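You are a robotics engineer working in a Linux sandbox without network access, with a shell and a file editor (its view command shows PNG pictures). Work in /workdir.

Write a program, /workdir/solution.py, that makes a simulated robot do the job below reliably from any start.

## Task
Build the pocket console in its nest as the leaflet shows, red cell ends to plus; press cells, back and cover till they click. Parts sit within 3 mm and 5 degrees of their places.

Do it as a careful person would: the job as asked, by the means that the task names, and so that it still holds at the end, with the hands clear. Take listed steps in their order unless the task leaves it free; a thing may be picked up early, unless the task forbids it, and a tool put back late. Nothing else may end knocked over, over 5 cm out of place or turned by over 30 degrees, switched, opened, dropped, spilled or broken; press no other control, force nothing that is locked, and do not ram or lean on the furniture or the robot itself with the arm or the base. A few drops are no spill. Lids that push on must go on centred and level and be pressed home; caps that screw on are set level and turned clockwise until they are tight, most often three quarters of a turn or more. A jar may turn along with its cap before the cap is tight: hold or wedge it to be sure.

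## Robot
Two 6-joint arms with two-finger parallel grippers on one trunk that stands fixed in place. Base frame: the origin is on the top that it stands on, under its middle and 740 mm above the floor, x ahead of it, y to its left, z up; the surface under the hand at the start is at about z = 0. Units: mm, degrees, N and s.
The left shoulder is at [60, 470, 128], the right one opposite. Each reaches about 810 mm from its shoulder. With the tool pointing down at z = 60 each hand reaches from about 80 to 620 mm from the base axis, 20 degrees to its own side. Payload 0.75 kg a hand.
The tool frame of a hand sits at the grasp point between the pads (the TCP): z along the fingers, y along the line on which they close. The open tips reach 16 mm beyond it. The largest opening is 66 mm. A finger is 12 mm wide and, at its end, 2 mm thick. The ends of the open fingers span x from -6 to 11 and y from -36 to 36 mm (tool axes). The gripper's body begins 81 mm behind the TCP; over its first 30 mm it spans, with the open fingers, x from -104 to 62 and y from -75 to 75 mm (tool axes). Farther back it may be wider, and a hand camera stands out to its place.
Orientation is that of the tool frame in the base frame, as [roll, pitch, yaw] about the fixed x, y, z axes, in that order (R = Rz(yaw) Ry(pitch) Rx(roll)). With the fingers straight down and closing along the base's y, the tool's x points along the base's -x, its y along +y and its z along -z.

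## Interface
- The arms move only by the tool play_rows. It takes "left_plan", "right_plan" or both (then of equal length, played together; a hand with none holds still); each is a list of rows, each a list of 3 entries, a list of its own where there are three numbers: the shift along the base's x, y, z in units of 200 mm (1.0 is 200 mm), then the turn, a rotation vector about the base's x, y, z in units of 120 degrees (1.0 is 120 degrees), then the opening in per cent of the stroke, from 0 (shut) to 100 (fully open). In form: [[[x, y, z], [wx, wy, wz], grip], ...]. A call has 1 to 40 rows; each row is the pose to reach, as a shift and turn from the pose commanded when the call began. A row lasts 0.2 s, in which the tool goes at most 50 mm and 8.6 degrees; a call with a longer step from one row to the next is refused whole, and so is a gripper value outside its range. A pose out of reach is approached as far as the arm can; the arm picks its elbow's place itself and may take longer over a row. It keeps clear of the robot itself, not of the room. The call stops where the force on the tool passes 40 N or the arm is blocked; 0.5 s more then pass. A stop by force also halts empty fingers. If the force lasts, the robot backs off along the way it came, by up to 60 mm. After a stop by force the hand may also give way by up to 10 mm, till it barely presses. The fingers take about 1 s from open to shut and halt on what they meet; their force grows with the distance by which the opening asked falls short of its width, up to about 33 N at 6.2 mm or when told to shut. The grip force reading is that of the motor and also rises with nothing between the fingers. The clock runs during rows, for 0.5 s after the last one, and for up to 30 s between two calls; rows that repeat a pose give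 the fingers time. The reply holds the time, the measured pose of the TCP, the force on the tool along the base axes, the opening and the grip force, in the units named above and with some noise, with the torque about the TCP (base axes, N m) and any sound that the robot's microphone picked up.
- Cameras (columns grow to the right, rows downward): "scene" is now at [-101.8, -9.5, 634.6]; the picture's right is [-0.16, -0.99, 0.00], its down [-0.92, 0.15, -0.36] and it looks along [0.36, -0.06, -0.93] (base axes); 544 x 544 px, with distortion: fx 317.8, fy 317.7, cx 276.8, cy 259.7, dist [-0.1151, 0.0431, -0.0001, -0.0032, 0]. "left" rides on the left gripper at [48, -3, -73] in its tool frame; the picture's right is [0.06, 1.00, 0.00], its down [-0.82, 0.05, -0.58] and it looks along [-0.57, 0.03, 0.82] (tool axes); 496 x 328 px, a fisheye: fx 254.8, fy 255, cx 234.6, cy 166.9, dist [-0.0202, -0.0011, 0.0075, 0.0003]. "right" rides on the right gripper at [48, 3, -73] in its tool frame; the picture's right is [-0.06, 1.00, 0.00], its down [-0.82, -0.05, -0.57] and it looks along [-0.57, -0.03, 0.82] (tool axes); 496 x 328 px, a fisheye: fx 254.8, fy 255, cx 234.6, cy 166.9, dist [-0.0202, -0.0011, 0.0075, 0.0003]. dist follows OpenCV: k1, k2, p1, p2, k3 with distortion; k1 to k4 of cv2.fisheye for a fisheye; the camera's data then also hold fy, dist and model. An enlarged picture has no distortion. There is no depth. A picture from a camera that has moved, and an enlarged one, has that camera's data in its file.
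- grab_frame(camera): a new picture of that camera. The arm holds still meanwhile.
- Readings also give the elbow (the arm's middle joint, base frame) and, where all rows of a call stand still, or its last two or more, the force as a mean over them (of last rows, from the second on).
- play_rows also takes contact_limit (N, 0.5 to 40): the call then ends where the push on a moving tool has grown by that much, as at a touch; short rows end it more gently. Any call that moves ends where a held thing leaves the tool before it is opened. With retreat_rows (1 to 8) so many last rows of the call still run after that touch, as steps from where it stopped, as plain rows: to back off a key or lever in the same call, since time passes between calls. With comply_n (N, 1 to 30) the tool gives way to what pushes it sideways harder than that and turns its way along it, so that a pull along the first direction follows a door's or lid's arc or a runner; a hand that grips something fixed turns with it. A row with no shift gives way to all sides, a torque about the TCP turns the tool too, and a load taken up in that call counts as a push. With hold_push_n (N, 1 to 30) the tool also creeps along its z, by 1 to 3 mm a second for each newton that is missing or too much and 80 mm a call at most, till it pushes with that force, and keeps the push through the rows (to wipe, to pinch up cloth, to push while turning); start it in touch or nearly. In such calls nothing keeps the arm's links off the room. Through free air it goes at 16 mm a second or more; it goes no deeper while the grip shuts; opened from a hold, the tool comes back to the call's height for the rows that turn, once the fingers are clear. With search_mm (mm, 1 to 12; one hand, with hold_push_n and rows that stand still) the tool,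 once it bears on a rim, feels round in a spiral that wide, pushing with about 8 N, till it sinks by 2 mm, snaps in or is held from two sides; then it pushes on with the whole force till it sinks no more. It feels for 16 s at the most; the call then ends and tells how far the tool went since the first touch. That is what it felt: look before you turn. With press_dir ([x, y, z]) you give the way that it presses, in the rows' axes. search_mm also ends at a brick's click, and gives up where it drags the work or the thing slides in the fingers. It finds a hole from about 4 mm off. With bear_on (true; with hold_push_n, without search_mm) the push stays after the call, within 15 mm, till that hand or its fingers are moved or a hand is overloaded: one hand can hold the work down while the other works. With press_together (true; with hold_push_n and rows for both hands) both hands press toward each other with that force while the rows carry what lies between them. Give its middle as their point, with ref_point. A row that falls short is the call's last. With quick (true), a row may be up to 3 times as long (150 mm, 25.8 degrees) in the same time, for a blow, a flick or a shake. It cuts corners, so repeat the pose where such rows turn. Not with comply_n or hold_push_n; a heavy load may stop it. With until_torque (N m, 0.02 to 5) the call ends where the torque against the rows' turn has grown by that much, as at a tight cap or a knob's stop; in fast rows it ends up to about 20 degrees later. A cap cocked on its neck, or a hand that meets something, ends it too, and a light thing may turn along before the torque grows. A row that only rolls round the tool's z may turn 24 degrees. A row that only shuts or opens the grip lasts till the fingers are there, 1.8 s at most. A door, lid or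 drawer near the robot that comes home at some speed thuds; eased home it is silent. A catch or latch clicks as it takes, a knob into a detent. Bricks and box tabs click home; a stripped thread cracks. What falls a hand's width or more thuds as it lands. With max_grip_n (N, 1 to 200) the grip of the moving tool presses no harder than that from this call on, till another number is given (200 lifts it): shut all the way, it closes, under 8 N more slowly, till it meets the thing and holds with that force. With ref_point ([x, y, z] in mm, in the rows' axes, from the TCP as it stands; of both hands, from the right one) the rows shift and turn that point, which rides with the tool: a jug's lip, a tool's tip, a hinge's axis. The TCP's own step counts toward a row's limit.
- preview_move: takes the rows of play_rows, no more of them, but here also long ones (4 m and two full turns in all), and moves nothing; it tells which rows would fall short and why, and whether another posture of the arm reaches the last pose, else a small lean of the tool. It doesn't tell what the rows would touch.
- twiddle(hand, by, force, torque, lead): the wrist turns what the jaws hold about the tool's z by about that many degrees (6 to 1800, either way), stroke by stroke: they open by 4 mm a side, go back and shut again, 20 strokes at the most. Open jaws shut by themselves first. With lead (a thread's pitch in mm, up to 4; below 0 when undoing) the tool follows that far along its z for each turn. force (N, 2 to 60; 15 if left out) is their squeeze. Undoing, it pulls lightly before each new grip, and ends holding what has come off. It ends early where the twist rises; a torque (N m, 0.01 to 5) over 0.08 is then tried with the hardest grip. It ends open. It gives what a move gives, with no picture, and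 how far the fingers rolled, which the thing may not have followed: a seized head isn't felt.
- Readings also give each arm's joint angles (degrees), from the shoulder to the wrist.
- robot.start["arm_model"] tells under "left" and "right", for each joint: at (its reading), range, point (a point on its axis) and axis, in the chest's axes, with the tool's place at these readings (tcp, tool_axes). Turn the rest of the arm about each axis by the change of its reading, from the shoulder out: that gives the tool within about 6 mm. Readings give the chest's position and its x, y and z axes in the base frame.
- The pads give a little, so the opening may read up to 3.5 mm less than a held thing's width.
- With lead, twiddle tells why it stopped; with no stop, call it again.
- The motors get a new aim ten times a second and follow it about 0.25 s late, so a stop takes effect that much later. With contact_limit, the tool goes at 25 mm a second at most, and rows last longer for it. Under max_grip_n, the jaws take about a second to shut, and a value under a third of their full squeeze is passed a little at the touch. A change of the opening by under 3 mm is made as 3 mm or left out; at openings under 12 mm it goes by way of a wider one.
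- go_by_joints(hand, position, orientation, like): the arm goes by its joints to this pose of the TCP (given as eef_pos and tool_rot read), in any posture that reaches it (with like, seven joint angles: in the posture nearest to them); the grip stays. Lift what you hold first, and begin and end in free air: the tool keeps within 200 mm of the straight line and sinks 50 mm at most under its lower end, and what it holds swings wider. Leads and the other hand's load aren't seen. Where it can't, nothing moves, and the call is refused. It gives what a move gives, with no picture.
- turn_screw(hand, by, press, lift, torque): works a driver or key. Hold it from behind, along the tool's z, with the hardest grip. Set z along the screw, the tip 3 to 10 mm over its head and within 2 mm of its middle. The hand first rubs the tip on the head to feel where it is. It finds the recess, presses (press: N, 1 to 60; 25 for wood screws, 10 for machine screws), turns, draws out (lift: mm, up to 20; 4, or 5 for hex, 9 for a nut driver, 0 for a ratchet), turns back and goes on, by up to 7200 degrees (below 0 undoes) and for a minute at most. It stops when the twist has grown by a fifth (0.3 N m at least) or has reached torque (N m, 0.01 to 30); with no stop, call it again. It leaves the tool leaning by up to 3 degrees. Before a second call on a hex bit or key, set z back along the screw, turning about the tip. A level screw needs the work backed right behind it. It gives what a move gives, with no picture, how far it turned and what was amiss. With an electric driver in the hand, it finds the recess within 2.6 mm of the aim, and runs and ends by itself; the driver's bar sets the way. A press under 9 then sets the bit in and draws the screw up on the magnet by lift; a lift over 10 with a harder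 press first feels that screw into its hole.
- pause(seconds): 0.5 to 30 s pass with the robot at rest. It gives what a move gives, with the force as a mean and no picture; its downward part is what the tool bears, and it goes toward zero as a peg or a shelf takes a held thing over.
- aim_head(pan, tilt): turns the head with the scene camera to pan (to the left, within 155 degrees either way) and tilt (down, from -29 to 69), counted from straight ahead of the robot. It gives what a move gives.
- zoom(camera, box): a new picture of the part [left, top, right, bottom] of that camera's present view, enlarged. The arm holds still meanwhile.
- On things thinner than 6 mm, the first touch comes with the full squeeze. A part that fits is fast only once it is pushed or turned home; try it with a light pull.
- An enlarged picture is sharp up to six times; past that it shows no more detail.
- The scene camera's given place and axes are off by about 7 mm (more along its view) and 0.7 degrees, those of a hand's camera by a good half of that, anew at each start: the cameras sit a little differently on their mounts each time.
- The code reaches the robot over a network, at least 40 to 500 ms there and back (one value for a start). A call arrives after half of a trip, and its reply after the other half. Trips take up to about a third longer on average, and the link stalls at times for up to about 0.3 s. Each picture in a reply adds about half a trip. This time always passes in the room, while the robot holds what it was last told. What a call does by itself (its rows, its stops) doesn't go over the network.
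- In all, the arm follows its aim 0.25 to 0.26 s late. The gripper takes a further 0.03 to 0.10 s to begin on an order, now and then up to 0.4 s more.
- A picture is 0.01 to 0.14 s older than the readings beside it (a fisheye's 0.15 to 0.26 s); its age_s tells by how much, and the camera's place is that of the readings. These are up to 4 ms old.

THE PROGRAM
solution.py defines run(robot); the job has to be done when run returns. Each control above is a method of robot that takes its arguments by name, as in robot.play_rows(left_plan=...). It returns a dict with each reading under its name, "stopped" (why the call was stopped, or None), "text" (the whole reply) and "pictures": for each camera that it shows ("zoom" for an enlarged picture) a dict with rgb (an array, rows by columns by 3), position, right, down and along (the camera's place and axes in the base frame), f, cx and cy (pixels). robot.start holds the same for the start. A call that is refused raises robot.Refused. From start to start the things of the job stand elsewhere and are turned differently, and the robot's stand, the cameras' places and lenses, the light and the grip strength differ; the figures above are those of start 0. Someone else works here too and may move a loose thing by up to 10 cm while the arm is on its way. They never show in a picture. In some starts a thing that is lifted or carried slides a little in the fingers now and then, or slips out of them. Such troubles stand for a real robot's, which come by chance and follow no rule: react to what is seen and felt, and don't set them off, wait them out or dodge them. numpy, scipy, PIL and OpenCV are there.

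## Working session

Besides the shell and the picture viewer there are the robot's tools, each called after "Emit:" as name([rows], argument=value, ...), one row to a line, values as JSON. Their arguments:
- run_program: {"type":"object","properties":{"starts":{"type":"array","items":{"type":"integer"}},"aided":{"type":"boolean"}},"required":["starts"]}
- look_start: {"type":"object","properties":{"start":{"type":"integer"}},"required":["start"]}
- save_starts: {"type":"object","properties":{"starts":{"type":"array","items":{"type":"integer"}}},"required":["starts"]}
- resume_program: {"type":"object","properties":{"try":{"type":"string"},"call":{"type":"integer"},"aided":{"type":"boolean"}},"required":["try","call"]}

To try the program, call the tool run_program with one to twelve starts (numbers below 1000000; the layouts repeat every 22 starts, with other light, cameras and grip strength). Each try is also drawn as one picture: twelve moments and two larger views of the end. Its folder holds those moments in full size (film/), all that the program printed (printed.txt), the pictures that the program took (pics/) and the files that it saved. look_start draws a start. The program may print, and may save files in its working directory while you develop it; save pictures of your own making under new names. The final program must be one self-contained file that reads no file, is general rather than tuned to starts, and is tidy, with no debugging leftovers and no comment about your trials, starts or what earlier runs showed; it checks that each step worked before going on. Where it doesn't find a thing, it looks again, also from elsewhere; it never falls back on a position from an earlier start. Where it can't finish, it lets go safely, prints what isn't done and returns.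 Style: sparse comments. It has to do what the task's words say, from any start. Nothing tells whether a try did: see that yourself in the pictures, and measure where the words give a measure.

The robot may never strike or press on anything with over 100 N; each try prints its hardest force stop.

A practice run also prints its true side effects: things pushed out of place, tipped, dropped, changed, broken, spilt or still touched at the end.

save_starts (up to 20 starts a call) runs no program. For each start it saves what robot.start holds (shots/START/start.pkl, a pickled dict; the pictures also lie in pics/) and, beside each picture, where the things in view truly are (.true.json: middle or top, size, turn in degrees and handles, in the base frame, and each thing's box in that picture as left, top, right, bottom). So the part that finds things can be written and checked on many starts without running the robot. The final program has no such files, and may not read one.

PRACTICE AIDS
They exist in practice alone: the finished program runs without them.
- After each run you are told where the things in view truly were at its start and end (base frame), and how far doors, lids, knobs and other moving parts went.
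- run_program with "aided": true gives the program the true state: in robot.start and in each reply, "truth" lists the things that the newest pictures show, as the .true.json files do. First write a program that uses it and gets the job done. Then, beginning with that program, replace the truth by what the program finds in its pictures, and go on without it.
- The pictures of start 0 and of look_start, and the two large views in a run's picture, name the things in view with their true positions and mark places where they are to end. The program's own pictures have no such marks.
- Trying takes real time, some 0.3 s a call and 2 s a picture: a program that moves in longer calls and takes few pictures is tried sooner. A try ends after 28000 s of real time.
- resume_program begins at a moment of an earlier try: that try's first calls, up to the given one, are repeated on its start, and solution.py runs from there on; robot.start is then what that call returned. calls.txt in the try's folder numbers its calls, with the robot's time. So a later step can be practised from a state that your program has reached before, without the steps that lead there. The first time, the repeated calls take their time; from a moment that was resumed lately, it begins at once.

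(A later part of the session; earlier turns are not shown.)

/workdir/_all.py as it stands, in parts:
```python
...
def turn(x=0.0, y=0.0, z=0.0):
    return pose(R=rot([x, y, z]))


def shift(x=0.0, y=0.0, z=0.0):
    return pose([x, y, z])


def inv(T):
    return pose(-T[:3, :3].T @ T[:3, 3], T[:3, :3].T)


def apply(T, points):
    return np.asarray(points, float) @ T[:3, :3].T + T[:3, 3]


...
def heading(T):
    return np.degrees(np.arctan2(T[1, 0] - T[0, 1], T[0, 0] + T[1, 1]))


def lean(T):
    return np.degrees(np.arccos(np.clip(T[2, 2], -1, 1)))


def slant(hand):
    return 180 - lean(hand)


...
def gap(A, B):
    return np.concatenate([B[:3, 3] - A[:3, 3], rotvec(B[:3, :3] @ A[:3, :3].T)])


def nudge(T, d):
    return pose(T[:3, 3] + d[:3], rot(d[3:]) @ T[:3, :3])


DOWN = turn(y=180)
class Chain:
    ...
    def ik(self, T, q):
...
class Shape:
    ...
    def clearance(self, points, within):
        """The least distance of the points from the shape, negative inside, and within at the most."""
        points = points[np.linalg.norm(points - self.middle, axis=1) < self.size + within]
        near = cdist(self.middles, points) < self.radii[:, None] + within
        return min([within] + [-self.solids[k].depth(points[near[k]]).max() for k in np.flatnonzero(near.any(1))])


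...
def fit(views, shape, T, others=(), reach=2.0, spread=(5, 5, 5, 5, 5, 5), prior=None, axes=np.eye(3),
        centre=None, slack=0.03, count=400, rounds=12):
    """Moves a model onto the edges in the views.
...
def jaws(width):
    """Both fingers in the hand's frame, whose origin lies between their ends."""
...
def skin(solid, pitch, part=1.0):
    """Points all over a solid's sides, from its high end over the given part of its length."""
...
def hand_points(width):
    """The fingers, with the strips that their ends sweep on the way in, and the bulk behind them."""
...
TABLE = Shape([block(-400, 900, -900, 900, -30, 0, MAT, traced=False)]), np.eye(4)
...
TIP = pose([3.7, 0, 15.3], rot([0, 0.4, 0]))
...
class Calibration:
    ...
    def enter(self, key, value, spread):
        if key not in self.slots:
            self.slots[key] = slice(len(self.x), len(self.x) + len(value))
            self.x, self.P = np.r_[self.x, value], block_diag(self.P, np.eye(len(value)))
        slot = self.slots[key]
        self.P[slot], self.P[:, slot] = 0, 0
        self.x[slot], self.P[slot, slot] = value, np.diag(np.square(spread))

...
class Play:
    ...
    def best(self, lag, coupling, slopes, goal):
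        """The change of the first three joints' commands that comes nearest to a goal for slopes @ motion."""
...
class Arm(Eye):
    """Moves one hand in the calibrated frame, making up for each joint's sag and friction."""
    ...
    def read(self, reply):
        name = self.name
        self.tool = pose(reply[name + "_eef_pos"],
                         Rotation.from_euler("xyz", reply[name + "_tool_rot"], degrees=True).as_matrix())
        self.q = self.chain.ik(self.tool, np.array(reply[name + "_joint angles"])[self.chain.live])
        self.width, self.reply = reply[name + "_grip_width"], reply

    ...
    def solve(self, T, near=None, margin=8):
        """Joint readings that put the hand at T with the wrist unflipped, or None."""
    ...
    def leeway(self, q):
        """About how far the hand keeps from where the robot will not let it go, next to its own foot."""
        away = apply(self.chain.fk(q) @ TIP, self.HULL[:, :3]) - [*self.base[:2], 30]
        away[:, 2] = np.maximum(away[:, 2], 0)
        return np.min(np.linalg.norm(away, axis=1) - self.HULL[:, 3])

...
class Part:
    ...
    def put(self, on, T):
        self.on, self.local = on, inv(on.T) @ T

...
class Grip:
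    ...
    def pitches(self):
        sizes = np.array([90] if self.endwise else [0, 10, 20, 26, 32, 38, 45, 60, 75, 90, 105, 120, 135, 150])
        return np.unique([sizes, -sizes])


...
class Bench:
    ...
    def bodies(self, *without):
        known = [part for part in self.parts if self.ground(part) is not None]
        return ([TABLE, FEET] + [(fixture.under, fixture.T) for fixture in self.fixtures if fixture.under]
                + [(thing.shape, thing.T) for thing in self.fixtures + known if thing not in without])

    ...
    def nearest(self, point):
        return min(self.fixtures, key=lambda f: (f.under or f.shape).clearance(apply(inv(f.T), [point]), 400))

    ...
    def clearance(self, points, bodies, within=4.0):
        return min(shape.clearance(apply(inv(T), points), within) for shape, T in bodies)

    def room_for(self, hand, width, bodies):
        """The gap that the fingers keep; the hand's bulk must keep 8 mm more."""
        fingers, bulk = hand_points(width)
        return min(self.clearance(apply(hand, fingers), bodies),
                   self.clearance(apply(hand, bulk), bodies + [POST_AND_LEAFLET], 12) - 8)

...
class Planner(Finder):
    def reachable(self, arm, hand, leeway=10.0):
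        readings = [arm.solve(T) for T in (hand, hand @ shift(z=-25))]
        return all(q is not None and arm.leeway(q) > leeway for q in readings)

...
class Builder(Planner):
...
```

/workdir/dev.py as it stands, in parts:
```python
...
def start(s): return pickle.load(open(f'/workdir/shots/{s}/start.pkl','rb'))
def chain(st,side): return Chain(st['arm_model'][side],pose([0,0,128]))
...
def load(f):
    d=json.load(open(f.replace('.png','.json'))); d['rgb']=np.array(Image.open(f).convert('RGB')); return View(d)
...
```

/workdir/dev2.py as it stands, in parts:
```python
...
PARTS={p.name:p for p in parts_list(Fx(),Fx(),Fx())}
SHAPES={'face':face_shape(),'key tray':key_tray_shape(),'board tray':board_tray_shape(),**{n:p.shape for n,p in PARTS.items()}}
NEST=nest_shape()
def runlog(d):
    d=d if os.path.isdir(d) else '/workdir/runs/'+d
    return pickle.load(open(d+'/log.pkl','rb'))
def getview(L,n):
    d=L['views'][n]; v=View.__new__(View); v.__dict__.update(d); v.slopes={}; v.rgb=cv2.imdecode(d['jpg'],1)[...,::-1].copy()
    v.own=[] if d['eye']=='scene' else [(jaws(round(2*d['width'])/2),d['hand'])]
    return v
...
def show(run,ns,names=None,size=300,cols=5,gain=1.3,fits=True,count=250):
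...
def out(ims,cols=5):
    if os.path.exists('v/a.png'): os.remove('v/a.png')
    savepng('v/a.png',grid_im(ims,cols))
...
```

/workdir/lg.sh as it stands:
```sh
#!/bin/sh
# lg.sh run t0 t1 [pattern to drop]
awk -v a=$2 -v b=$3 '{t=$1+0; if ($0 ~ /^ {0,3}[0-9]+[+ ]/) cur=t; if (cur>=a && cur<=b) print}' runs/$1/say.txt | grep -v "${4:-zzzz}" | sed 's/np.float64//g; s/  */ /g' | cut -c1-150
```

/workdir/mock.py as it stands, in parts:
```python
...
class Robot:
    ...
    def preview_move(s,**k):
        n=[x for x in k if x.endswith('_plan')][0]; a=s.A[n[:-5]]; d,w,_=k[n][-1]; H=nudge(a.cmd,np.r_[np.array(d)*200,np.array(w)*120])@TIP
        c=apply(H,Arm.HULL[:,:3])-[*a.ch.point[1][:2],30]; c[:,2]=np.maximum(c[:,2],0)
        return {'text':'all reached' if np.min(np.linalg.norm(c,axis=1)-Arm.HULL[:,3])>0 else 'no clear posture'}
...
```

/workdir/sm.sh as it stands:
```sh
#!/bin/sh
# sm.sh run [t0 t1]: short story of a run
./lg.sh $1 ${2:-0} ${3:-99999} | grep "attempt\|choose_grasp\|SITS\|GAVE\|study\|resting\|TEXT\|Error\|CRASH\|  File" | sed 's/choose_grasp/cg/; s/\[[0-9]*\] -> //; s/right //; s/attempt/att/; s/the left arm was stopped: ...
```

View /workdir/runs/020_start16/film.png

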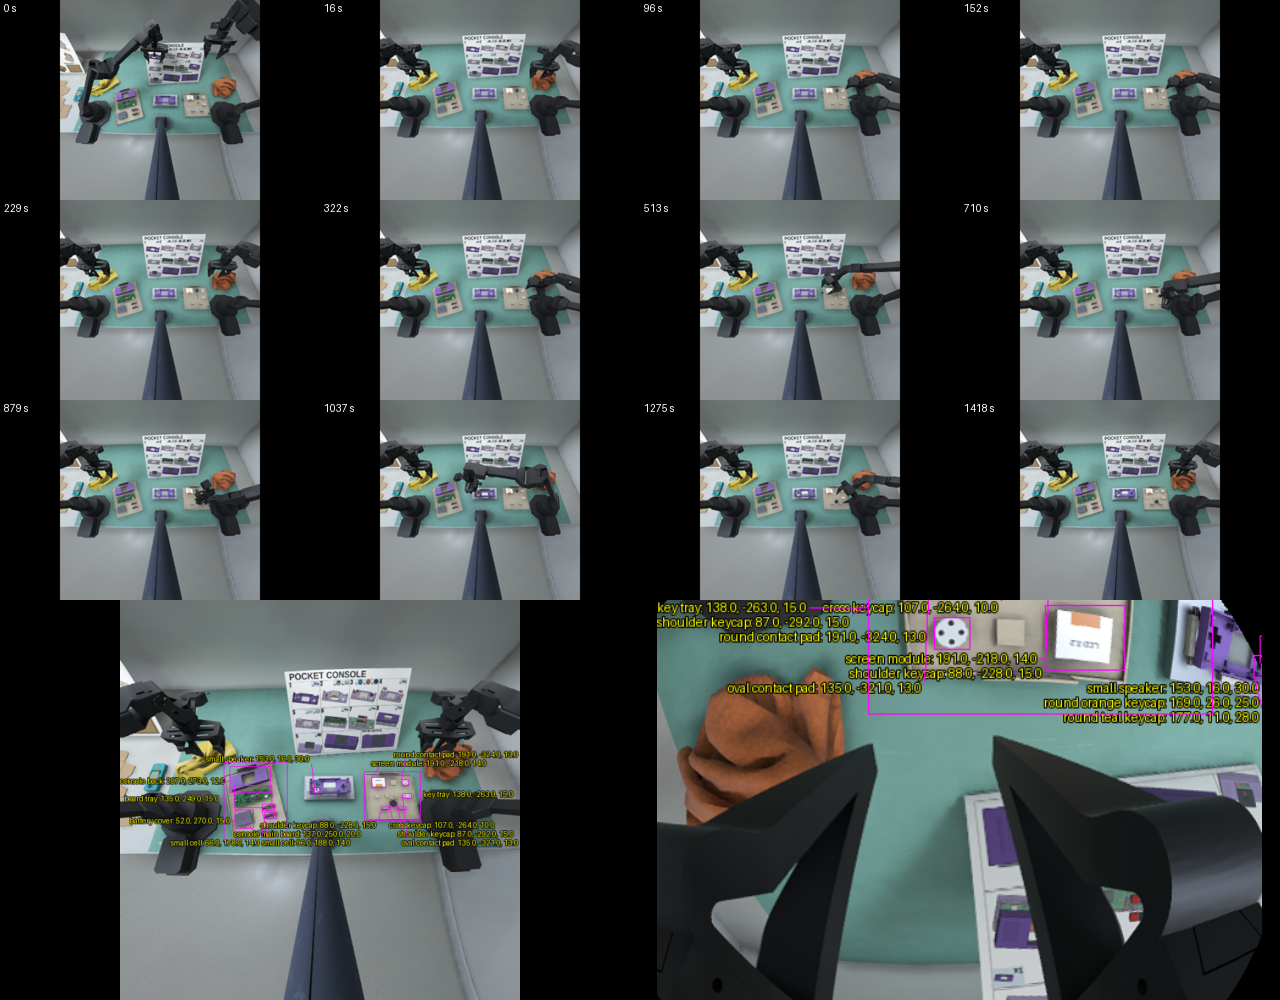

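```bash
cd /workdir && cat > t1.py <<'E'
exec(open('dev2.py').read())
L=runlog('020_start16')
W=getview(L,231).world; F=W['face']
R=[l for l in L['log'] if l['kind']=='read' and l['arm']=='right' and 975<=l['t']<=989]
key=F@PARTS['orange key'].seat
B={'face':(SHAPES['face'],F),'speaker':(SHAPES['speaker'],W['speaker']),'teal':(SHAPES['teal key'],W['teal key']),'orange':(SHAPES['orange key'],key)}
for l in R:
    T=l['T']; w=max(l['w'],12.6); loc=inv(F)@T
    s=''
    for k,sol in enumerate(jaws(w).solids[::3]):
        P=apply(T,skin(sol,0.5,0.4))
        s+=' | '+' '.join('%s %.1f'%(n,sh.clearance(apply(inv(X),P),4)) for n,(sh,X) in B.items())
    print(int(l['t']),loc[:3,3],'yaw %.0f'%heading(loc@DOWN),l['w'],s)
print(inv(F)@W['speaker'],inv(F)@W['teal key'])
# free fits of the face before/after
for ns in ([228],[230],[232],[234],[236],[238]):
    vs=[getview(L,n) for n in ns]; best=None
    for ty in (0,2.5,5):
        T0=F@shift(29,0,20)@turn(y=ty)@shift(-29,0,-20)
        f=fit(vs,SHAPES['face'],T0,lambda v:[TABLE]+v.own,2.0,(3,3,3,4,4,2))
        if best is None or f.score>best.score: best=f
    n=fit(vs,NEST,F,lambda v:[TABLE,(SHAPES['face'],best.T)]+v.own,2.0,(3,3,2,1,1,2))
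    print(ns,round(best.score,2),gap(F@shift(z=20),best.T@shift(z=20)),'nest',round(n.score,2),int(n.count),gap(F@shift(z=20),n.T@shift(z=20)))
E
python t1.py
```

```text
975 [ 1.46 58.65 25.62] yaw 75 11.8  | face 1.7 speaker 4.0 teal 2.1 orange -0.1 | face 1.2 speaker 0.3 teal 4.0 orange -0.1
976 [ 1.36 58.64 25.62] yaw 75 11.8  | face 1.7 speaker 4.0 teal 2.1 orange -0.2 | face 1.2 speaker 0.3 teal 4.0 orange -0.0
977 [ 1.38 58.67 25.59] yaw 75 11.8  | face 1.7 speaker 4.0 teal 2.1 orange -0.2 | face 1.2 speaker 0.3 teal 4.0 orange -0.1
979 [ 1.38 58.67 25.59] yaw 75 11.8  | face 1.7 speaker 4.0 teal 2.1 orange -0.2 | face 1.2 speaker 0.3 teal 4.0 orange -0.1
980 [ 1.31 58.39 25.06] yaw 75 11.8  | face 1.7 speaker 4.0 teal 1.7 orange -0.2 | face 1.3 speaker 0.3 teal 4.0 orange -0.1
981 [ 1.43 58.41 25.03] yaw 75 11.8  | face 1.7 speaker 4.0 teal 1.7 orange -0.1 | face 1.3 speaker 0.4 teal 4.0 orange -0.2
982 [ 1.92 58.11 25.01] yaw 75 15.8  | face 1.5 speaker 4.0 teal 1.5 orange 2.1 | face 1.1 speaker 0.2 teal 4.0 orange 0.9
983 [ 1.4  57.47 26.61] yaw 75 15.8  | face 2.4 speaker 4.0 teal 1.2 orange 1.7 | face 1.8 speaker 0.1 teal 4.0 orange 1.2
984 [ 1.56 57.56 27.84] yaw 75 15.8  | face 2.7 speaker 4.0 teal 1.5 orange 1.8 | face 2.1 speaker 1.0 teal 4.0 orange 1.1
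985 [ 1.92 57.64 28.87] yaw 75 15.8  | face 2.8 speaker 4.0 teal 1.9 orange 2.2 | face 2.7 speaker 1.8 teal 4.0 orange 1.0
986 [ 2.15 58.13 32.11] yaw 75 15.8  | face 3.9 speaker 4.0 teal 4.0 orange 4.0 | face 3.3 speaker 4.0 teal 4.0 orange 4.0
988 [ 2.13 58.22 46.34] yaw 75 15.8  | face 4.0 speaker 4.0 teal 4.0 orange 4.0 | face 4.0 speaker 4.0 teal 4.0 orange 4.0
[[  1.     0.01   0.   -15.94]
 [ -0.01   1.     0.    47.85]
 [ -0.    -0.     1.    23.11]
 [  0.     0.     0.     1.  ]] [[ 0.   -1.   -0.02  9.16]
 [ 1.    0.    0.04 41.29]
 [-0.04 -0.02  1.   17.9 ]
 [ 0.    0.    0.    1.  ]]
[228] 0.65 [ 0.02 -0.11 -0.14  0.64  1.32  0.09] nest 0.98 171 [ 0.49  0.43 -0.22  0.42 -0.14  0.16]
[230] 0.64 [ 0.11  0.28 -0.34  0.53  0.08 -0.01] nest 0.96 176 [ 0.51  0.69 -0.13  0.43 -0.22  0.16]
[232] 0.65 [-1.33  0.41  3.45  2.4   3.55  1.2 ] nest 0.99 250 [ 0.62  0.12 -0.24  0.58  0.17  0.32]
[234] 0.7 [-0.39  0.6   2.33  0.34  5.04  0.95] nest 0.98 176 [ 1.58  0.04  0.77 -0.19  0.82 -0.05]
[236] 0.68 [-1.57 -1.33  2.19  0.51  4.9   1.35] nest 0.99 256 [ 0.41 -1.32  0.02  0.54  0.22  0.33]
[238] 0.7 [1.17 0.62 1.41 0.44 4.82 1.03] nest 0.97 176 [ 2.95 -0.29  0.   -0.08  0.75 -0.05]
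```

```bash
cd /workdir && ./sm.sh 020_start3 | head -44; grep -n "oval pad" runs/020_start3/say.txt | head -5
```

```text
 13+59 #25 study speaker [ 111.07 -348.82 10. ] True
 80+18 #37 study teal key [ 182.07 -157.14 9.74] True
 108+17 #49 study orange key [ 78.8 -184.5 9.7] True
 134+18 #61 study cross key [ 196.4 -279.3 9.7] True
 152+0 #61 cg speaker (grip12/6.7 <-0.0 -0.2 5.4 l170> 20)
 220 #73 SITS speaker 0.97 [ 0.2 0.01 0.97 0. 0.23 -0. ] [0.97, 0.97]
 152+68 #73 att speaker True
 220+0 #73 cg screen (grip49.5/4.2 <0.0 0.0 2.5 l180> 58)
 274 #85 SITS screen 0.94 [-0.29 0.11 0.94 -0.06 -0.12 0.05] [0.79, 0.79]
 220+54 #85 att screen True
 274+0 #85 cg teal key (grip12.6/8.5 <1.4 0.0 7.7 l120> 21)
 300+0 #89 resting teal key <162.6 -256.1 4.5 l14>
 274+50 #90 att teal key None
 323+24 #96 study teal key [ 161.96 -254.22 10.83] True
 347+0 #96 cg teal key (grip12.6/8.5 <0.0 0.0 6.9 l180> 21)
 416 #108 SITS teal key 0.89 [-0.38 -0.38 0.42 -3.03 -0.68 0. ] [0.69, 0.7]
 323+93 #108 att teal key True
 416+0 #108 cg orange key (grip12.6/8.5 <1.3 -0.4 7.7 l120> 17)
 439+0 #112 resting orange key <159.6 -260.6 5.0 l21>
 416+42 #113 att orange key None
 458+24 #119 study orange key [ 161.6 -261.73 9.73] True
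 482+0 #119 cg orange key (grip12.6/9.6 <0.0 0.0 8.2 l180> 21)
 564 #131 SITS orange key 0.57 [ 0.02 -0.11 0.57 1.45 -0.08 0. ] [0.83, 0.89]
 458+106#131 att orange key True
 564+0 #131 cg cross key (grip25/9.4 <0.5 0.0 8.0 l160> 33)
 637 #143 SITS cross key 0.35 [-0.3 0.07 0.33 -1.12 0.51 0. ] [0.78, 0.79]
 564+74 #143 att cross key True
 637+0 #143 cg left shoulder key (grip7.75/6.5 <0.0 0.0 4.8 l180> 16)
 703 #155 SITS left shoulder key 0.72 [ 0.16 -0.18 0.28 0.31 -2.5 0.08] [0.75, 0.74]
 637+66 #155 att left shoulder key True
 703+0 #155 cg right shoulder key (grip7.75/6.5 <0.0 0.0 4.8 l180> 16)
 762 #167 SITS shoulder key 0.7 [ 0.05 0.37 0.35 -0.3 -2.35 -0.62] [0.74, 0.76]
 703+59 #167 att shoulder key True
 762+0 #167 cg oval pad (grip14.7/4.9 <0.0 0.0 3.5 l180> 23)
 762+26 #171 att oval pad !! the arm was stopped: stopped in row 13 (right hand): the held thing left the
 798+24 #180 study oval pad [164.63 -37.54 33.37] False
 832+32 #193 study oval pad [316.57 116.13 20.03] !! the left hand has no view of [317. 116. 20.]
 864+0 #193 study oval pad [317.77 99.33 20.03] !! the left hand has no view of [318. 99. 20.]
 864+0 #193 study oval pad [317.77 82.53 20.03] !! the left hand has no view of [318. 83. 20.]
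 864+23 #199 study oval pad [ 160.14 -118.15 9.62] False
 900+14 #206 study oval pad [ 161.36 -121.63 10.04] False
 920+25 #213 study oval pad [126.49 7.59 10.1 ] False
 954+0 #214 study oval pad [331.47 -3.49 10.08] !! the hand has no view of [331. -3. 10.]
 957+0 #215 study oval pad [329.47 57.51 10.08] !! the hand has no view of [329. 58. 10.]
278: 762+0  #167   choose_grasp right oval pad [0] -> (grip14.7/4.9 <0.0 0.0 3.5 l180> 23)
285: 762+22 #170  pick right oval pad [15] -> None
289: 762+26 #171 attempt oval pad [16] -> !! the right arm was stopped: stopped in row 13 (right hand): the held thing left the tool; the commanded pose is now the measured one
298: 798+24 #180   study oval pad [164.63 -37.54  33.37] [5] -> False
308: 832+32 #193   study oval pad [316.57 116.13  20.03] [6] -> !! the left hand has no view of [317. 116.  20.]
```

```bash
cd /workdir && cat > t1.py <<'E'
exec(open('dev2.py').read())
L=runlog('020_start3')
out(show(L,[170,171,194,195,196,197,198,199],size=330,cols=4,fits=False),4)
for l in L['log']:
    if l['kind']=='read' and 780<l['t']<800: print(int(l['t']),l['T'][:3,3],l['w'],l['stopped'])
    if l['kind']=='fit' and l['name']=='oval pad' and 864<l['t']<890: print(l['views'],round(l['score'],2),int(l['count']),l['T'][:3,3],round(lean(l['T'])))
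E
python t1.py
```

```text
780 [ 136.16 -318.83   17.32] 14.1 None
781 [ 135.83 -319.46   18.59] 14.1 None
782 [ 135.93 -319.16   18.89] 14.1 None
784 [ 135.68 -319.89   36.39] 14.1 None
788 [164.72 -37.89  47.27] 0.7 stopped in row 13 (right hand): the held thing left the tool; the commanded pose is now the measured one
789 [164.75 -37.89  47.15] 0.7 None
791 [164.14 -34.82  81.32] 0.7 None
792 [164.47 -34.82  81.5 ] 0.7 None
797 [ 204.62 -329.9   172.14] 0.7 None
[195, 197, 199] 0.0 0 [133.47 -59.21  10.98] 165
[195, 197, 199] 0.0 0 [134.27 -63.69   7.83] 173
[195, 197, 199] 0.0 0 [136.07 -60.11   3.06] 22
[195, 197, 199] 0.0 0 [135.75 -62.3    2.29] 17
[195, 197, 199] 0.34 34 [129.75 -65.09   3.21] 99
[195, 197, 199] 0.26 56 [130.54 -64.11   8.88] 93
[195, 197, 199] 0.31 30 [131.51 -63.88   2.75] 93
[195, 197, 199] 0.4 25 [133.5  -66.57   1.22] 95
```

View /workdir/v/a.png

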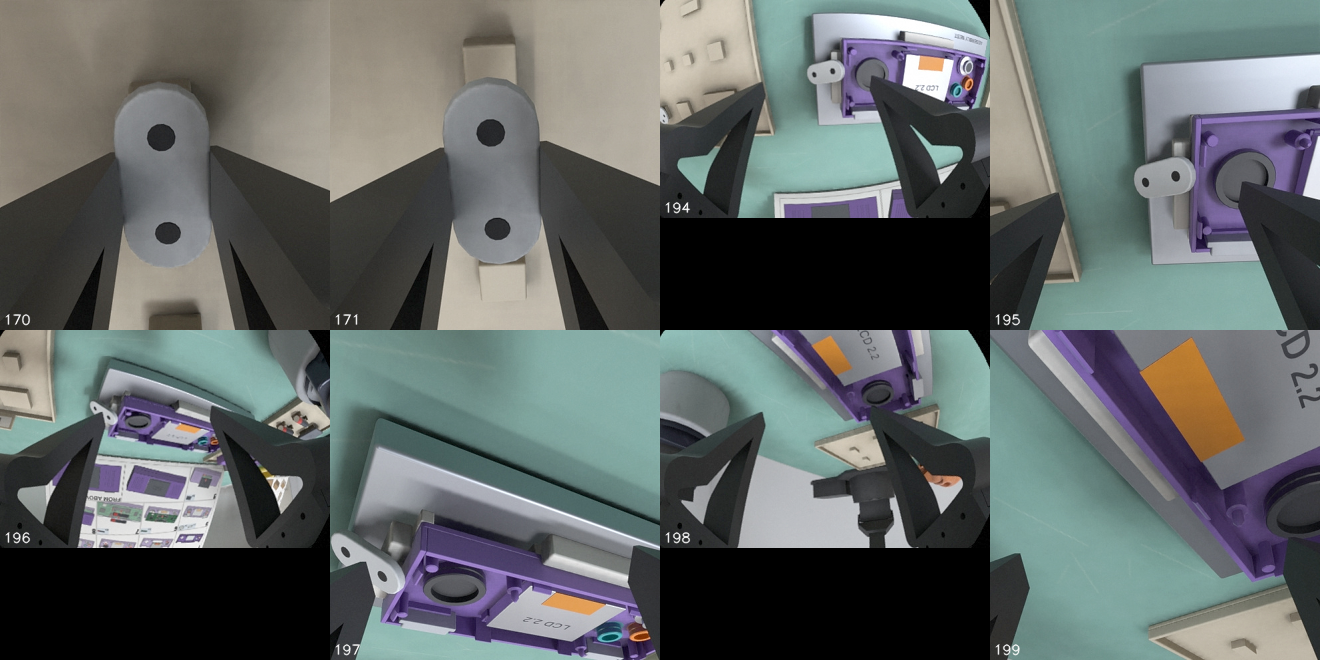

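```bash
cd /workdir && python - <<'E'
import pickle,re,collections
M=pickle.load(open('runs/019_start17/map.pkl','rb'))
print(type(M),len(M))
x=M[0] if isinstance(M,list) else None
print([type(a) for a in x] if isinstance(x,(list,tuple)) else x.keys())
C=collections.Counter(); ex={}
for m in M:
    ts=[a for a in (m if isinstance(m,(list,tuple)) else m.values()) if isinstance(a,str)]
    for t in ts:
        k=re.sub(r'-?[\d.]+','#',t); C[k]+=1; ex[k]=t
for k,c in C.most_common(12): print(c,ex[k][:420])
E
./lg.sh 020_start0 0 9999 | grep -n "choose_grasp right cross" | head -2; sed -n '/choose_grasp right cross/,+12p' runs/020_start0/say.txt | cut -c1-170 | head -14
```

```text
<class 'list'> 700
dict_keys(['q', 'T', 'text', 'steps'])
324 every row is in reach
227 right hand would fall short: row 1 (row 1: the arm would meet the robot's body; short by 47.0 mm and 30.0 degrees; no clear posture reaches the last pose from here)
118 right hand would fall short: row 1 (row 1: the arm would meet the robot's body; short by 3.0 mm and 3.0 degrees; no clear posture reaches the last pose from here; it does with the tool turned by [-15.0, 0.0, 2.0] degrees about the base axes)
57 right hand would fall short: row 1 (row 1: joint 6 at its end (1 is at the shoulder); short by 10.0 mm and 8.0 degrees; another posture of the arm reaches the last pose)
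15 right hand would fall short: row 1 (row 1: joint 6 at its end (1 is at the shoulder); short by 57.0 mm and 49.0 degrees; no clear posture reaches the last pose from here; it does with the tool turned by [-25.0, 16.0, 0.0] degrees about the base axes)
14 right hand would fall short: row 1 (row 1: joint 6 at its end (1 is at the shoulder); short by 83.0 mm and 62.0 degrees; no clear posture reaches the last pose from here)
13 right hand would fall short: row 3, 4, 5 (row 3: the arm would meet the robot's body; short by 18.0 mm and 1.0 degrees; no clear posture reaches the last pose from here)
9 right hand would fall short: row 1 (row 1: the arm would meet the robot's body; short by 46.0 mm and 16.0 degrees; another posture of the arm reaches the last pose)
7 right hand would fall short: row 12, 13, 14, 15 (row 12: the arm would meet the robot's body; short by 9.0 mm and 5.0 degrees; no clear posture reaches the last pose from here)
6 right hand would fall short: row 3, 4 (row 3: the arm would meet the robot's body; short by 31.0 mm and 5.0 degrees; no clear posture reaches the last pose from here)
6 right hand would fall short: row 13, 14, 15, 16, 17, 18 (row 13: the arm would meet the robot's body; short by 12.0 mm and 9.0 degrees; no clear posture reaches the last pose from here)
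5 right hand would fall short: row 9, 10, 11 (row 9: the arm would meet the robot's body; short by 4.0 mm and 2.0 degrees; no clear posture reaches the last pose from here; it does with the tool turned by [-1.0, 15.0, 0.0] degrees about the base axes)
160: 543+0 #124 choose_grasp right cross key [0] -> !! there is no way to take hold of the cross key
181: 600+0 #143 choose_grasp right cross key [0] -> (grip25/9.4 <-0.4 -0.4 8.0 l160> 33)
 543+0  #124   choose_grasp right cross key [0] -> !! there is no way to take hold of the cross key
 543+0  #124  pick right cross key [0] -> !! there is no way to take hold of the cross key
 543+0  #124 attempt cross key [0] -> !! there is no way to take hold of the cross key
 543+8  #124 recover [2] -> None
 556    #125   obs scene face 0.74 303 [ 0.06  0.07 -0.07  0.03  0.04  0.01] [-0.06 -0.06  0.2 ]
 556    #126   obs scene key tray 0.73 384 [ 1.36 -1.19 -2.79 -0.51  0.19 -0.22] [-1.23  1.06  2.89]
 556    #127   obs scene board tray 0.95 258 [-0.98  1.39  1.79  0.17 -0.35 -0.04] [-0.24 -0.3   1.04]
 552+4  #127 look_round [1] -> None
 561    #128   obs right key tray 0.72 266 [ 0.46  1.21  0.67 -0.   -0.14  0.03] [ 0.13 -0.14  0.  ]
 556+9  #129   study cross key [ 147.69 -371.39    5.43] [2] -> !! the right arm fell short
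 568    #130   obs scene face 0.74 302 [ 0.02 -0.29  0.36  0.08 -0.04  0.04] [-0.25  0.01  0.63]
 568    #131   obs scene key tray 0.76 365 [ 0.25  0.05 -0.12 -0.46  0.44 -0.16] [-0.46  0.04  0.75]
 568    #132   obs scene board tray 0.95 255 [-0.47  0.09  0.56  0.03 -0.19 -0.04] [-0.   -0.05  0.2 ]
 600+0  #143   choose_grasp right cross key [0] -> (grip25/9.4 <-0.4 -0.4 8.0 l160> 33)
```

```bash
cd /workdir && sed -n '181,196p' runs/020_start0/say.txt | cut -c1-190; cat > t1.py <<'E'
exec(open('dev2.py').read())
L=runlog('020_start0')
ch=chain(start(0),'right')
class A: pass
a=A(); a.chain=ch; a.base=ch.point[1]; a.HULL=Arm.HULL
for l in L['log']:
    if l['kind']=='read' and l['arm']=='right' and 600<=l['t']<640:
        qc=ch.ik(l['cmd'],l['q'])
        print(int(l['t']),l['T'][:3,3],'slant %.0f'%slant(l['T']),'q',l['q'].round(0),'lag',(qc-l['q']).round(1),'lee %.0f %.0f'%(Arm.leeway(a,l['q']),Arm.leeway(a,qc)))
E
python t1.py | head -14; grep -n -i "short\|body" runs/020_start0/calls.txt | head
```

```text
 600+0  #143   choose_grasp right cross key [0] -> (grip25/9.4 <-0.4 -0.4 8.0 l160> 33)
 609    #144   obs right key tray 0.87 273 [-0.13  0.05  0.04 -0.11 -0.08 -0.  ] [ 0.07 -0.12 -0.17]
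 611+6  #145   align <146.4 -372.2 10.3 l165> [5] -> None [ -6.31   1.16 -17.92] [ 0.3  0.  -1.8]
 618+17 #145   creep <147.9 -372.6 16.1 l165> [14] -> None [ -2.62  -2.78 -27.04] [ 0.2 -0.1 -1.6]
 635+6  #145   guide <146.4 -372.2 10.3 l165> [5] -> 33.05 [ -1.95  -4.76 -33.05] [ 0.3 -0.1 -1.6]
 600+41 #145  pick right cross key [26] -> !! the fingers did not get round the cross key
 556+86 #145 attempt cross key [36] -> !! the fingers did not get round the cross key
 641+4  #145 recover [2] -> !! the right arm fell short
 645+4  #145 recover [3] -> None
 654    #146   obs scene face 0.73 304 [ 0.04 -0.02  0.06  0.13 -0.01  0.06] [-0.04 -0.01  0.13]
 654    #147   obs scene key tray 0.76 364 [ 0.42  0.02 -0.18 -0.36  0.54 -0.21] [-0.38 -0.01  0.32]
 654    #148   obs scene board tray 0.96 255 [-0.38 -0.    0.3  -0.01 -0.17 -0.03] [ 0.01 -0.01  0.03]
 649+5  #148 look_round [1] -> None
 661    #149   obs right key tray 0.69 263 [ 0.09 -0.1   0.03  0.03 -0.12 -0.02] [ 0.02  0.   -0.19]
 654+14 #150   study cross key [ 146.92 -371.19    8.03] [3] -> !! the right arm fell short
 672    #151   obs scene face 0.76 300 [ 0.02  0.01 -0.01  0.03  0.02  0.  ] [-0.01 -0.01  0.04]
600 [ 146.57 -355.04   38.76] slant 30 q [ 68.  -7. 141. -10.  78. 162.] lag [ 0.1 -0.4 -0.1 -0.2 -0.1  0.1] lee 9 11
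608 [ 154.39 -371.86   35.69] slant 15 q [ 31. -23. 151.  10.  67. 159.] lag [-0.  -0.4 -0.3  0.1 -0.  -0.3] lee 7 10
611 [ 153.51 -372.64   28.85] slant 15 q [ 30. -23. 152.  11.  65. 160.] lag [-0.7 -0.1  1.2  1.1 -1.8  1. ] lee 1 -3
612 [ 152.7  -372.64   28.54] slant 15 q [ 30. -23. 153.  12.  65. 160.] lag [-1.8 -0.4  1.5  1.8 -1.9  1.5] lee 0 -5
614 [ 153.01 -373.16   28.44] slant 15 q [ 29. -23. 153.  12.  65. 160.] lag [-2.4 -0.8  1.8  2.4 -2.   2.3] lee -0 -7
615 [ 152.91 -373.16   28.34] slant 15 q [ 30. -23. 153.  12.  65. 160.] lag [-3.3 -1.2  2.1  2.9 -2.2  2.9] lee -0 -8
616 [ 152.81 -373.26   28.24] slant 15 q [ 29. -23. 153.  12.  65. 160.] lag [-4.  -1.6  2.4  3.5 -2.3  3.5] lee -0 -10
617 [ 152.72 -373.37   28.24] slant 15 q [ 29. -23. 153.  12.  65. 160.] lag [-4.8 -2.   2.7  4.  -2.5  4.1] lee -0 -11
619 [ 148.2  -368.38   33.42] slant 15 q [ 32. -24. 152.  12.  66. 163.] lag [-4.5 -2.2  2.1  4.  -2.4  4.6] lee -0 -7
620 [ 153.69 -367.19   41.44] slant 15 q [ 31. -24. 150.  12.  68. 162.] lag [-5.  -2.1  1.8  3.6 -2.   4.3] lee 7 2
621 [ 152.8  -368.6    43.91] slant 15 q [ 31. -26. 151.  12.  69. 162.] lag [-5.2 -2.4  2.9  3.5 -2.   4.1] lee 6 -7
622 [ 152.5  -368.8    43.81] slant 15 q [ 31. -26. 151.  12.  69. 162.] lag [-5.7 -3.6  3.5  3.4 -1.4  3.8] lee 6 -11
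623 [ 152.25 -368.81   43.69] slant 15 q [ 31. -26. 151.  12.  69. 162.] lag [-6.2 -4.5  4.   3.2 -1.1  3.6] lee 6 -14
625 [ 151.95 -368.9    43.59] slant 15 q [ 31. -26. 151.  12.  69. 162.] lag [-6.5 -5.2  4.4  3.1 -0.6  3.4] lee 6 -16
```

```bash
cd /workdir && wc -l mock.py && cat mock.py | cut -c1-220 | head -120
```

```text
119 mock.py
"""python mock.py START [file]: runs solution.py on a crude local robot"""
import sys,os,pickle,json,glob,time,copy
import numpy as np
S=int(sys.argv[1]); path=os.path.abspath(sys.argv[2] if len(sys.argv)>2 else 'solution.py')
os.makedirs(f'/workdir/mockrun/{S}',exist_ok=True); os.chdir(f'/workdir/mockrun/{S}')
for f in glob.glob('*'): os.remove(f)
exec(compile(''.join(open(f).read() for f in sorted(glob.glob('/workdir/src/[a-g]_*.py'))),'mocksrc','exec'))
rng=np.random.default_rng(S)
class Robot:
    class Refused(Exception): pass
    def __init__(s):
        s.start=st=pickle.load(open(f'/workdir/shots/{S}/start.pkl','rb')); s.t=0.0; s.n=0
        th={}
        for f in sorted(glob.glob(f'/workdir/shots/{S}/pics/*.true.json')):
            for t in json.load(open(f))['things']:
                if abs(t['centre'][1])<450: th[t['name']]=t
        P=lambda n:shift(*th[n]['centre'][:2])@turn(z=th[n]['yaw']+90)
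        class Fx: pass
        s.fx=[Fx(),Fx(),Fx()]
        for f,T in zip(s.fx,(P('console face') if 'console face' in th else shift(170,-30),P('screen module')@shift(-52,-46),P('console main board')@shift(-2,0))): f.T=T
        s.parts=parts_list(*s.fx); s.static=[TABLE,FEET,(face_shape(),s.fx[0].T),(nest_shape(),s.fx[0].T),(key_tray_shape(),s.fx[1].T),(board_tray_shape(),s.fx[2].T)]
        s.pose={}
        for p in s.parts:
            if p.on: s.pose[p]=p.T
            if p.name=='back': s.pose[p]=P('console back')@shift(z=4)
            if not p.on:
                t=[v for k,v in th.items() if p.name.split()[0] in k][0]; best=None
                for az in range(0,360,15):
                    T=shift(*t['centre'])@turn(z=az)@turn(y=t['tilt'])@turn(z=t['yaw']-az)@shift(*-p.shape.middle)
                    c=min(sh.clearance(apply(inv(B)@T,p.points),3) for sh,B in s.static)+rng.random()*.2
                    if best is None or c>best[0]: best=c,T
                s.pose[p]=best[1]; s.fall(p,False)
        s.A={}
        for n in('left','right'):
            a=Fx(); a.ch=Chain(st['arm_model'][n],shift(z=128)); a.cmd=pose(st[n+'_eef_pos'],Rotation.from_euler('xyz',st[n+'_tool_rot'],degrees=True).as_matrix())
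            a.qc=a.ch.ik(a.cmd,np.array(st[n+'_joint angles'])[a.ch.live]); a.q=a.qc.copy(); a.off=rng.normal(size=6)*[.5,.4,.3,2.5,2.5,2.5]; a.w=66.; a.held=None; a.jit=np.zeros(3); a.mid=np.zeros(6); a.bias=rng.normal(
            a.cam=inv(a.cmd@TIP)@View(st['pictures'][n]).T; a.true=nudge(a.cam,rng.normal(size=6)*[2,2,2,.3,.3,.3]); s.A[n]=a
        s.head=View(st['pictures']['scene']).T; s.head_true=nudge(s.head,rng.normal(size=6)*[4,4,5,.4,.4,.4])
    def others(s,p): return s.static+[(o.shape,T) for o,T in s.pose.items() if o is not p]
    def fall(s,p,right=True):
        T=s.pose[p]
        if right:
            goal=(s.pose[p.base] if p.base in s.pose else p.base.T)@p.seat; d=gap(goal,p.like(T,goal))
            if np.linalg.norm(d[:2])<1.3 and abs(d[2])<3 and np.linalg.norm(d[3:])<25: s.pose[p]=p.like(goal,T); return
        if right and lean(T)<32: m=apply(T,p.shape.middle); T=shift(*m)@pose(R=between(T[:3,2],[0,0,1]))@shift(*-m)@T
        c=lambda T:min(sh.clearance(apply(inv(B)@T,p.points),3) for sh,B in s.others(p)); k=0
        while c(T)<-.3 and k<8: T=shift(z=.2)@T; k+=1
        for _ in range(60):
            if c(shift(z=-.15)@T)<-.1: break
            T=shift(z=-max(.15,c(T)))@T
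        s.pose[p]=T
    def hand(s,a): return a.ch.fk(a.q+a.off)@TIP
    def reply(s,**k):
        r=dict(time=s.t,stopped=None,text='',**k)
        for n,a in s.A.items():
            T=a.ch.fk(a.q); r.update({n+'_eef_pos':list(T[:3,3].round(1)),n+'_tool_rot':list(Rotation.from_matrix(T[:3,:3]).as_euler('xyz',degrees=True).round(1)),n+'_joint angles':list(np.insert(a.q,2,0).round(1)),n+'_g
        return r
    def preview_move(s,**k):
        n=[x for x in k if x.endswith('_plan')][0]; a=s.A[n[:-5]]; d,w,_=k[n][-1]; H=nudge(a.cmd,np.r_[np.array(d)*200,np.array(w)*120])@TIP
        c=apply(H,Arm.HULL[:,:3])-[*a.ch.point[1][:2],30]; c[:,2]=np.maximum(c[:,2],0)
        return {'text':'all reached' if np.min(np.linalg.norm(c,axis=1)-Arm.HULL[:,3])>0 else 'no clear posture'}
    def pause(s,seconds): s.t+=seconds; return s.reply()
    def go_by_joints(s,hand,position,orientation,like):
        a=s.A[hand]; a.cmd=pose(position,Rotation.from_euler('xyz',orientation,degrees=True).as_matrix()); s.t+=1; return s.reply()
    def aim_head(s,pan,tilt): return s.reply()
    def play_rows(s,**k):
        n=[x for x in k if x.endswith('_plan')][0]; rows=k[n]; a=s.A[n[:-5]]; C=last=a.cmd; assert 1<=len(rows)<=40; json.dumps(k)
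        click=False; turned=any(np.any(w) and np.abs(w).max()>1e-7 for _,w,_ in rows); size=min(1,.3+np.linalg.norm(rows[-1][0])*200/3)
        a.jit=rng.uniform(-.35,.35,3) if turned else np.clip(a.jit+rng.normal(size=3)*.07*size,-.4,.4); a.mid+=rng.normal(size=6)*.03-.1*a.mid
        for i,(d,w,g) in enumerate(rows):
            T=nudge(C,np.r_[np.array(d)*200,np.array(w)*120]); e=gap(last,T); last=T; assert np.linalg.norm(e[:3])<=50 and np.linalg.norm(e[3:])<=8.6 and 0<=g<=100
            a.qc=a.ch.ik(nudge(T,np.r_[0,0,0,a.jit]),a.qc); assert np.all(a.qc>a.ch.range[:,0]) and np.all(a.qc<a.ch.range[:,1]),a.qc
            r=np.linalg.norm((T[:3,3]-a.ch.point[1])[:2]); x=a.qc-a.q-np.array([0,-.5-.0015*r,-.3,0,.02,0])-a.mid-a.bias; ins=np.clip(x,-a.band,a.band)
            q0=a.q; dq=x-ins+(i==len(rows)-1)*(ins*np.array([.085,.03,.1,.2,.12,.2])+rng.normal(size=6)*.02); s.t+=.2
            def clear(q):
                H=a.ch.fk(q+a.off)@TIP; pts=apply(H,hand_points(round(a.w))[0])
                if a.held: pts=np.vstack([pts,apply(H@a.rel,a.held.points)])
                return (min(sh.clearance(apply(inv(B),pts),1) for sh,B in s.others(a.held)) if s.solid else 1),H
            c0,H0=clear(q0); c,H=clear(q0+dq); a.q=q0+dq; drop=H0[2,3]-H[2,3]
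            if c<-.08 and drop>0 and (drop<4 or c0<.3) and c<c0-.01:
                click=click or drop>15
                up=np.linalg.solve(a.ch.forward(q0)[1],[0,0,1,0,0,0])
                for z in np.linspace(0,drop,8)[1:]:
                    a.q=q0+dq+up*z; c,H=clear(a.q)
                    if c>=min(-.08,c0): break
            if a.held: s.pose[a.held]=H@a.rel
            if c<-1.2: print(f'  mock: t={s.t:.0f} overlap {c:.1f} at',H[:3,3].round(),a.held and a.held.name,[k for k,(sh,B) in enumerate(s.others(a.held)) if sh.clearance(apply(inv(B)@H,hand_points(round(a.w))[0]),1)<-
        a.cmd=last; s.t+=.7; g=round(g*.66); H=s.hand(a)
        if a.held and g>a.w: p=a.held; a.held=None; s.fall(p)
        if not a.held:
            for p,T in s.pose.items():
                L=apply(inv(H)@T,p.points); L=L[(abs(L[:,0])<5)&(L[:,2]<.1)&(L[:,2]>-25)&(abs(L[:,1])<a.w/2+1)]
                if len(L) and np.ptp(L[:,1])>g: a.held=p; a.rel=shift(y=-(L[:,1].max()+L[:,1].min())/2)@inv(H)@T; a.w=np.ptp(L[:,1])-.3; s.pose[p]=H@a.rel; break
            else: a.w=float(g)
        r=s.reply(); r['text']='click'*bool(click); return r
    def render(s,camera,box=None):
        d=dict(s.start['pictures'][camera]); v=View(d); bodies=s.others(None)
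        if camera=='scene': v.T,true=s.head,s.head_true
        else: a=s.A[camera]; v.T=a.ch.fk(a.q)@TIP@a.cam; true=s.hand(a)@a.true; bodies=bodies+[(jaws(round(a.w*2)/2),s.hand(a))]
        T0=v.T; v.T=np.eye(4)
        if box is not None:
            r=v.rays(np.array([box[:2],box[2:],[box[0],box[3]],[box[2],box[1]]])); r=r[:,:2]/r[:,2:]; lo,hi=r.min(0),r.max(0); N=300; f=N/(hi-lo).max()
            d=dict(rgb=np.zeros((N,N,3)),f=f,cx=-lo[0]*f,cy=-lo[1]*f,right=d['right'],down=d['down'],along=d['along'],position=d['position']); v=View(d)
        v.T=true; px=np.stack(np.meshgrid(np.arange(v.size[0]),np.arange(v.size[1])),-1).reshape(-1,2)
        px=px+rng.uniform(-.5,.5,px.shape); rays=v.rays(px); dist,col,_=cast(bodies,true[:3,3],rays); p=true[:3,3]+rays*np.minimum(dist,1e4)[:,None]
        col=np.where(np.isnan(col),np.where(np.abs(p[:,1:2])>360,60,150+14*np.sin(p[:,2:])*3),col)
        d['rgb']=np.clip(cv2.GaussianBlur(col.reshape(v.size[1],v.size[0],3),(0,0),.8)+rng.normal(size=(v.size[1],v.size[0],3))*2,0,255).astype(np.uint8)
        d.update(position=T0[:3,3],right=T0[:3,0],down=T0[:3,1],along=T0[:3,2]); return d
    def grab_frame(s,camera): return {'pictures':{camera:s.render(camera)}}
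    def zoom(s,camera,box): json.dumps(box); return {'pictures':{'zoom':s.render(camera,box)}}
r=Robot()
if len(sys.argv)>3: MOCK=r; exec(open('/workdir/'+sys.argv[3]).read()); sys.exit()
t0=time.time(); G={'MOCK':r}; exec(compile(open(path).read(),path,'exec'),G)
try: G['run'](r)
finally:
    print('sim',round(r.t),'real',round(time.time()-t0))
    for p in r.parts:
        goal=(r.pose[p.base] if p.base in r.pose else p.base.T)@p.seat; d=gap(goal,p.like(r.pose[p],goal))
        if np.abs(d[:3]).max()<15: print(p.name,d.round(1),end='; ')
```

```bash
cd /workdir && python - <<'E'
s=open('mock.py').read()
a=s.index("    def preview_move"); b=s.index("    def pause")
s=s[:a]+'''    def preview_move(s,**k):
        n=[x for x in k if x.endswith('_plan')][0]; a=s.A[n[:-5]]; assert len(k[n])<=40; json.dumps(k)
        for d,w,_ in k[n]:
            H=nudge(a.cmd,np.r_[np.array(d)*200,np.array(w)*120])@TIP
            c=apply(H,Arm.HULL[:,:3])-[*a.ch.point[1][:2],30]; c[:,2]=np.maximum(c[:,2],0)
            if np.min(np.linalg.norm(c,axis=1)-Arm.HULL[:,3])<0: return {'text':'would fall short: no clear posture'}
        return {'text':'every row is in reach'}
'''+s[b:]
open('mock.py','w').write(s)
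E
cat > hb.py <<'E'
_M=MOCK; _S=S; os.chdir('/workdir'); exec(open('dev2.py').read())
def setup(run,n):
    L=runlog(run); W=L['views'][n]['world']; b=Builder(_M)
    for f in (b.face,b.keys,b.boards):
        T=W[f.name]; b.calibration.enter(f,[*T[:3,3],heading(T)],[.1]*4); b.fixtures.append(f)
    for p in b.parts:
        if p.name in W: p.put(b.nearest(W[p.name][:3,3]),W[p.name]); p.known=True
    b.P={p.name:p for p in b.parts}
    return b
exec(open('t1.py').read())
E
cat > t1.py <<'E'
b=setup('020_start0',144); part=b.P['cross key']; arm=b.right; bodies=b.bodies(part)
print(part.T, b.keys.T)
rows=[]
for grip in part.grips[:2]:
  for pitch in grip.pitches():
    for side in grip.sides:
        hand=part.T@grip.hand(side,pitch)
        if slant(hand)>55: continue
        q=arm.solve(hand)
        if q is None: continue
        lee=arm.leeway(q)
        if lee<-2: continue
        f,bk=hand_points(29)
        room=b.room_for(hand,29,bodies)
        own=part.shape.clearance(apply(grip.hand(side,pitch),hand_points(grip.width+1.0)[0]),1.0)
        rows.append((lee,grip.centre[2],pitch,side,slant(hand),room,b.clearance(apply(hand,f),bodies),own,b.reachable(arm,hand,-6),q[5]))
print(len(rows))
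for r in sorted(rows,key=lambda r:-r[5])[:25]: print(np.round(r,1))
E
OMP_NUM_THREADS=1 python mock.py 0 x hb.py
```

```text
[[   1.      0.03    0.02  146.58]
 [  -0.03    0.96   -0.26 -369.4 ]
 [  -0.03    0.26    0.96    2.84]
 [   0.      0.      0.      1.  ]] [[   1.      0.      0.    147.69]
 [  -0.      1.      0.   -265.18]
 [   0.      0.      1.      0.04]
 [   0.      0.      0.      1.  ]]
66
[  5.9   9.4  20.   45.   15.5   2.6   2.6   0.4   1.  -19.1]
[  1.4   9.4  26.   30.   23.8   2.4   2.4   0.4   1.  -12.8]
[ -0.7   9.4  32.   75.   18.4   2.3   2.3   0.4   1.  -21.6]
[  2.9   9.4 -26.  225.   19.9   2.1   2.1   0.4   1.  162.7]
[ 10.    9.4  26.   45.   19.9   2.1   2.1   0.4   1.  -17.2]
[  0.7   9.4  20.   60.   11.5   2.1   2.1   0.4   1.  -24.6]
[  1.    9.4 -45.  255.   31.1   2.    2.    0.4   1.  163.6]
[  5.4   9.4  32.   30.   28.8   2.    2.    0.4   1.  -12.3]
[  3.    9.4  38.   75.   24.2   1.8   1.8   0.4   1.  -18.7]
[  7.1   9.4 -32.  225.   24.9   1.7   1.7   0.4   1.  164.2]
[ 13.9   9.4  32.   45.   24.9   1.7   1.7   0.4   1.  -15.7]
[  9.1   9.4  38.   30.   34.2   1.6   1.6   0.4   1.  -11.8]
[  4.8   9.4  26.   60.   16.1   1.6   1.6   0.4   1.  -21.4]
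[ -0.7   8.2  32.   75.   18.4   1.4   1.4   0.4   1.  -21.5]
[  5.9   8.2  20.   45.   15.5   1.3   1.3   0.4   1.  -19.1]
[  3.    8.2  38.   75.   24.2   1.3   1.3   0.4   1.  -18.7]
[ 11.2   9.4 -38.  225.   30.3   1.3   1.3   0.4   1.  165.4]
[ 17.6   9.4  38.   45.   30.3   1.3   1.3   0.4   1.  -14.5]
[  1.    8.2 -45.  255.   31.1   1.2   1.2   0.4   1.  163.7]
[  1.4   8.2  26.   30.   23.8   1.2   1.2   0.4   1.  -12.9]
[  8.8   9.4  32.   60.   21.3   1.1   1.1   0.4   1.  -18.8]
[  1.9   9.4 -32.  240.   21.3   1.1   1.1   0.4   1.  161. ]
[  2.9   8.2 -26.  225.   19.9   0.9   0.9   0.4   1.  162.7]
[ 10.    8.2  26.   45.   19.9   0.9   0.9   0.4   1.  -17.2]
[ 15.6   9.4 -45.  225.   36.8   0.8   0.8   0.4   1.  166.5]
```

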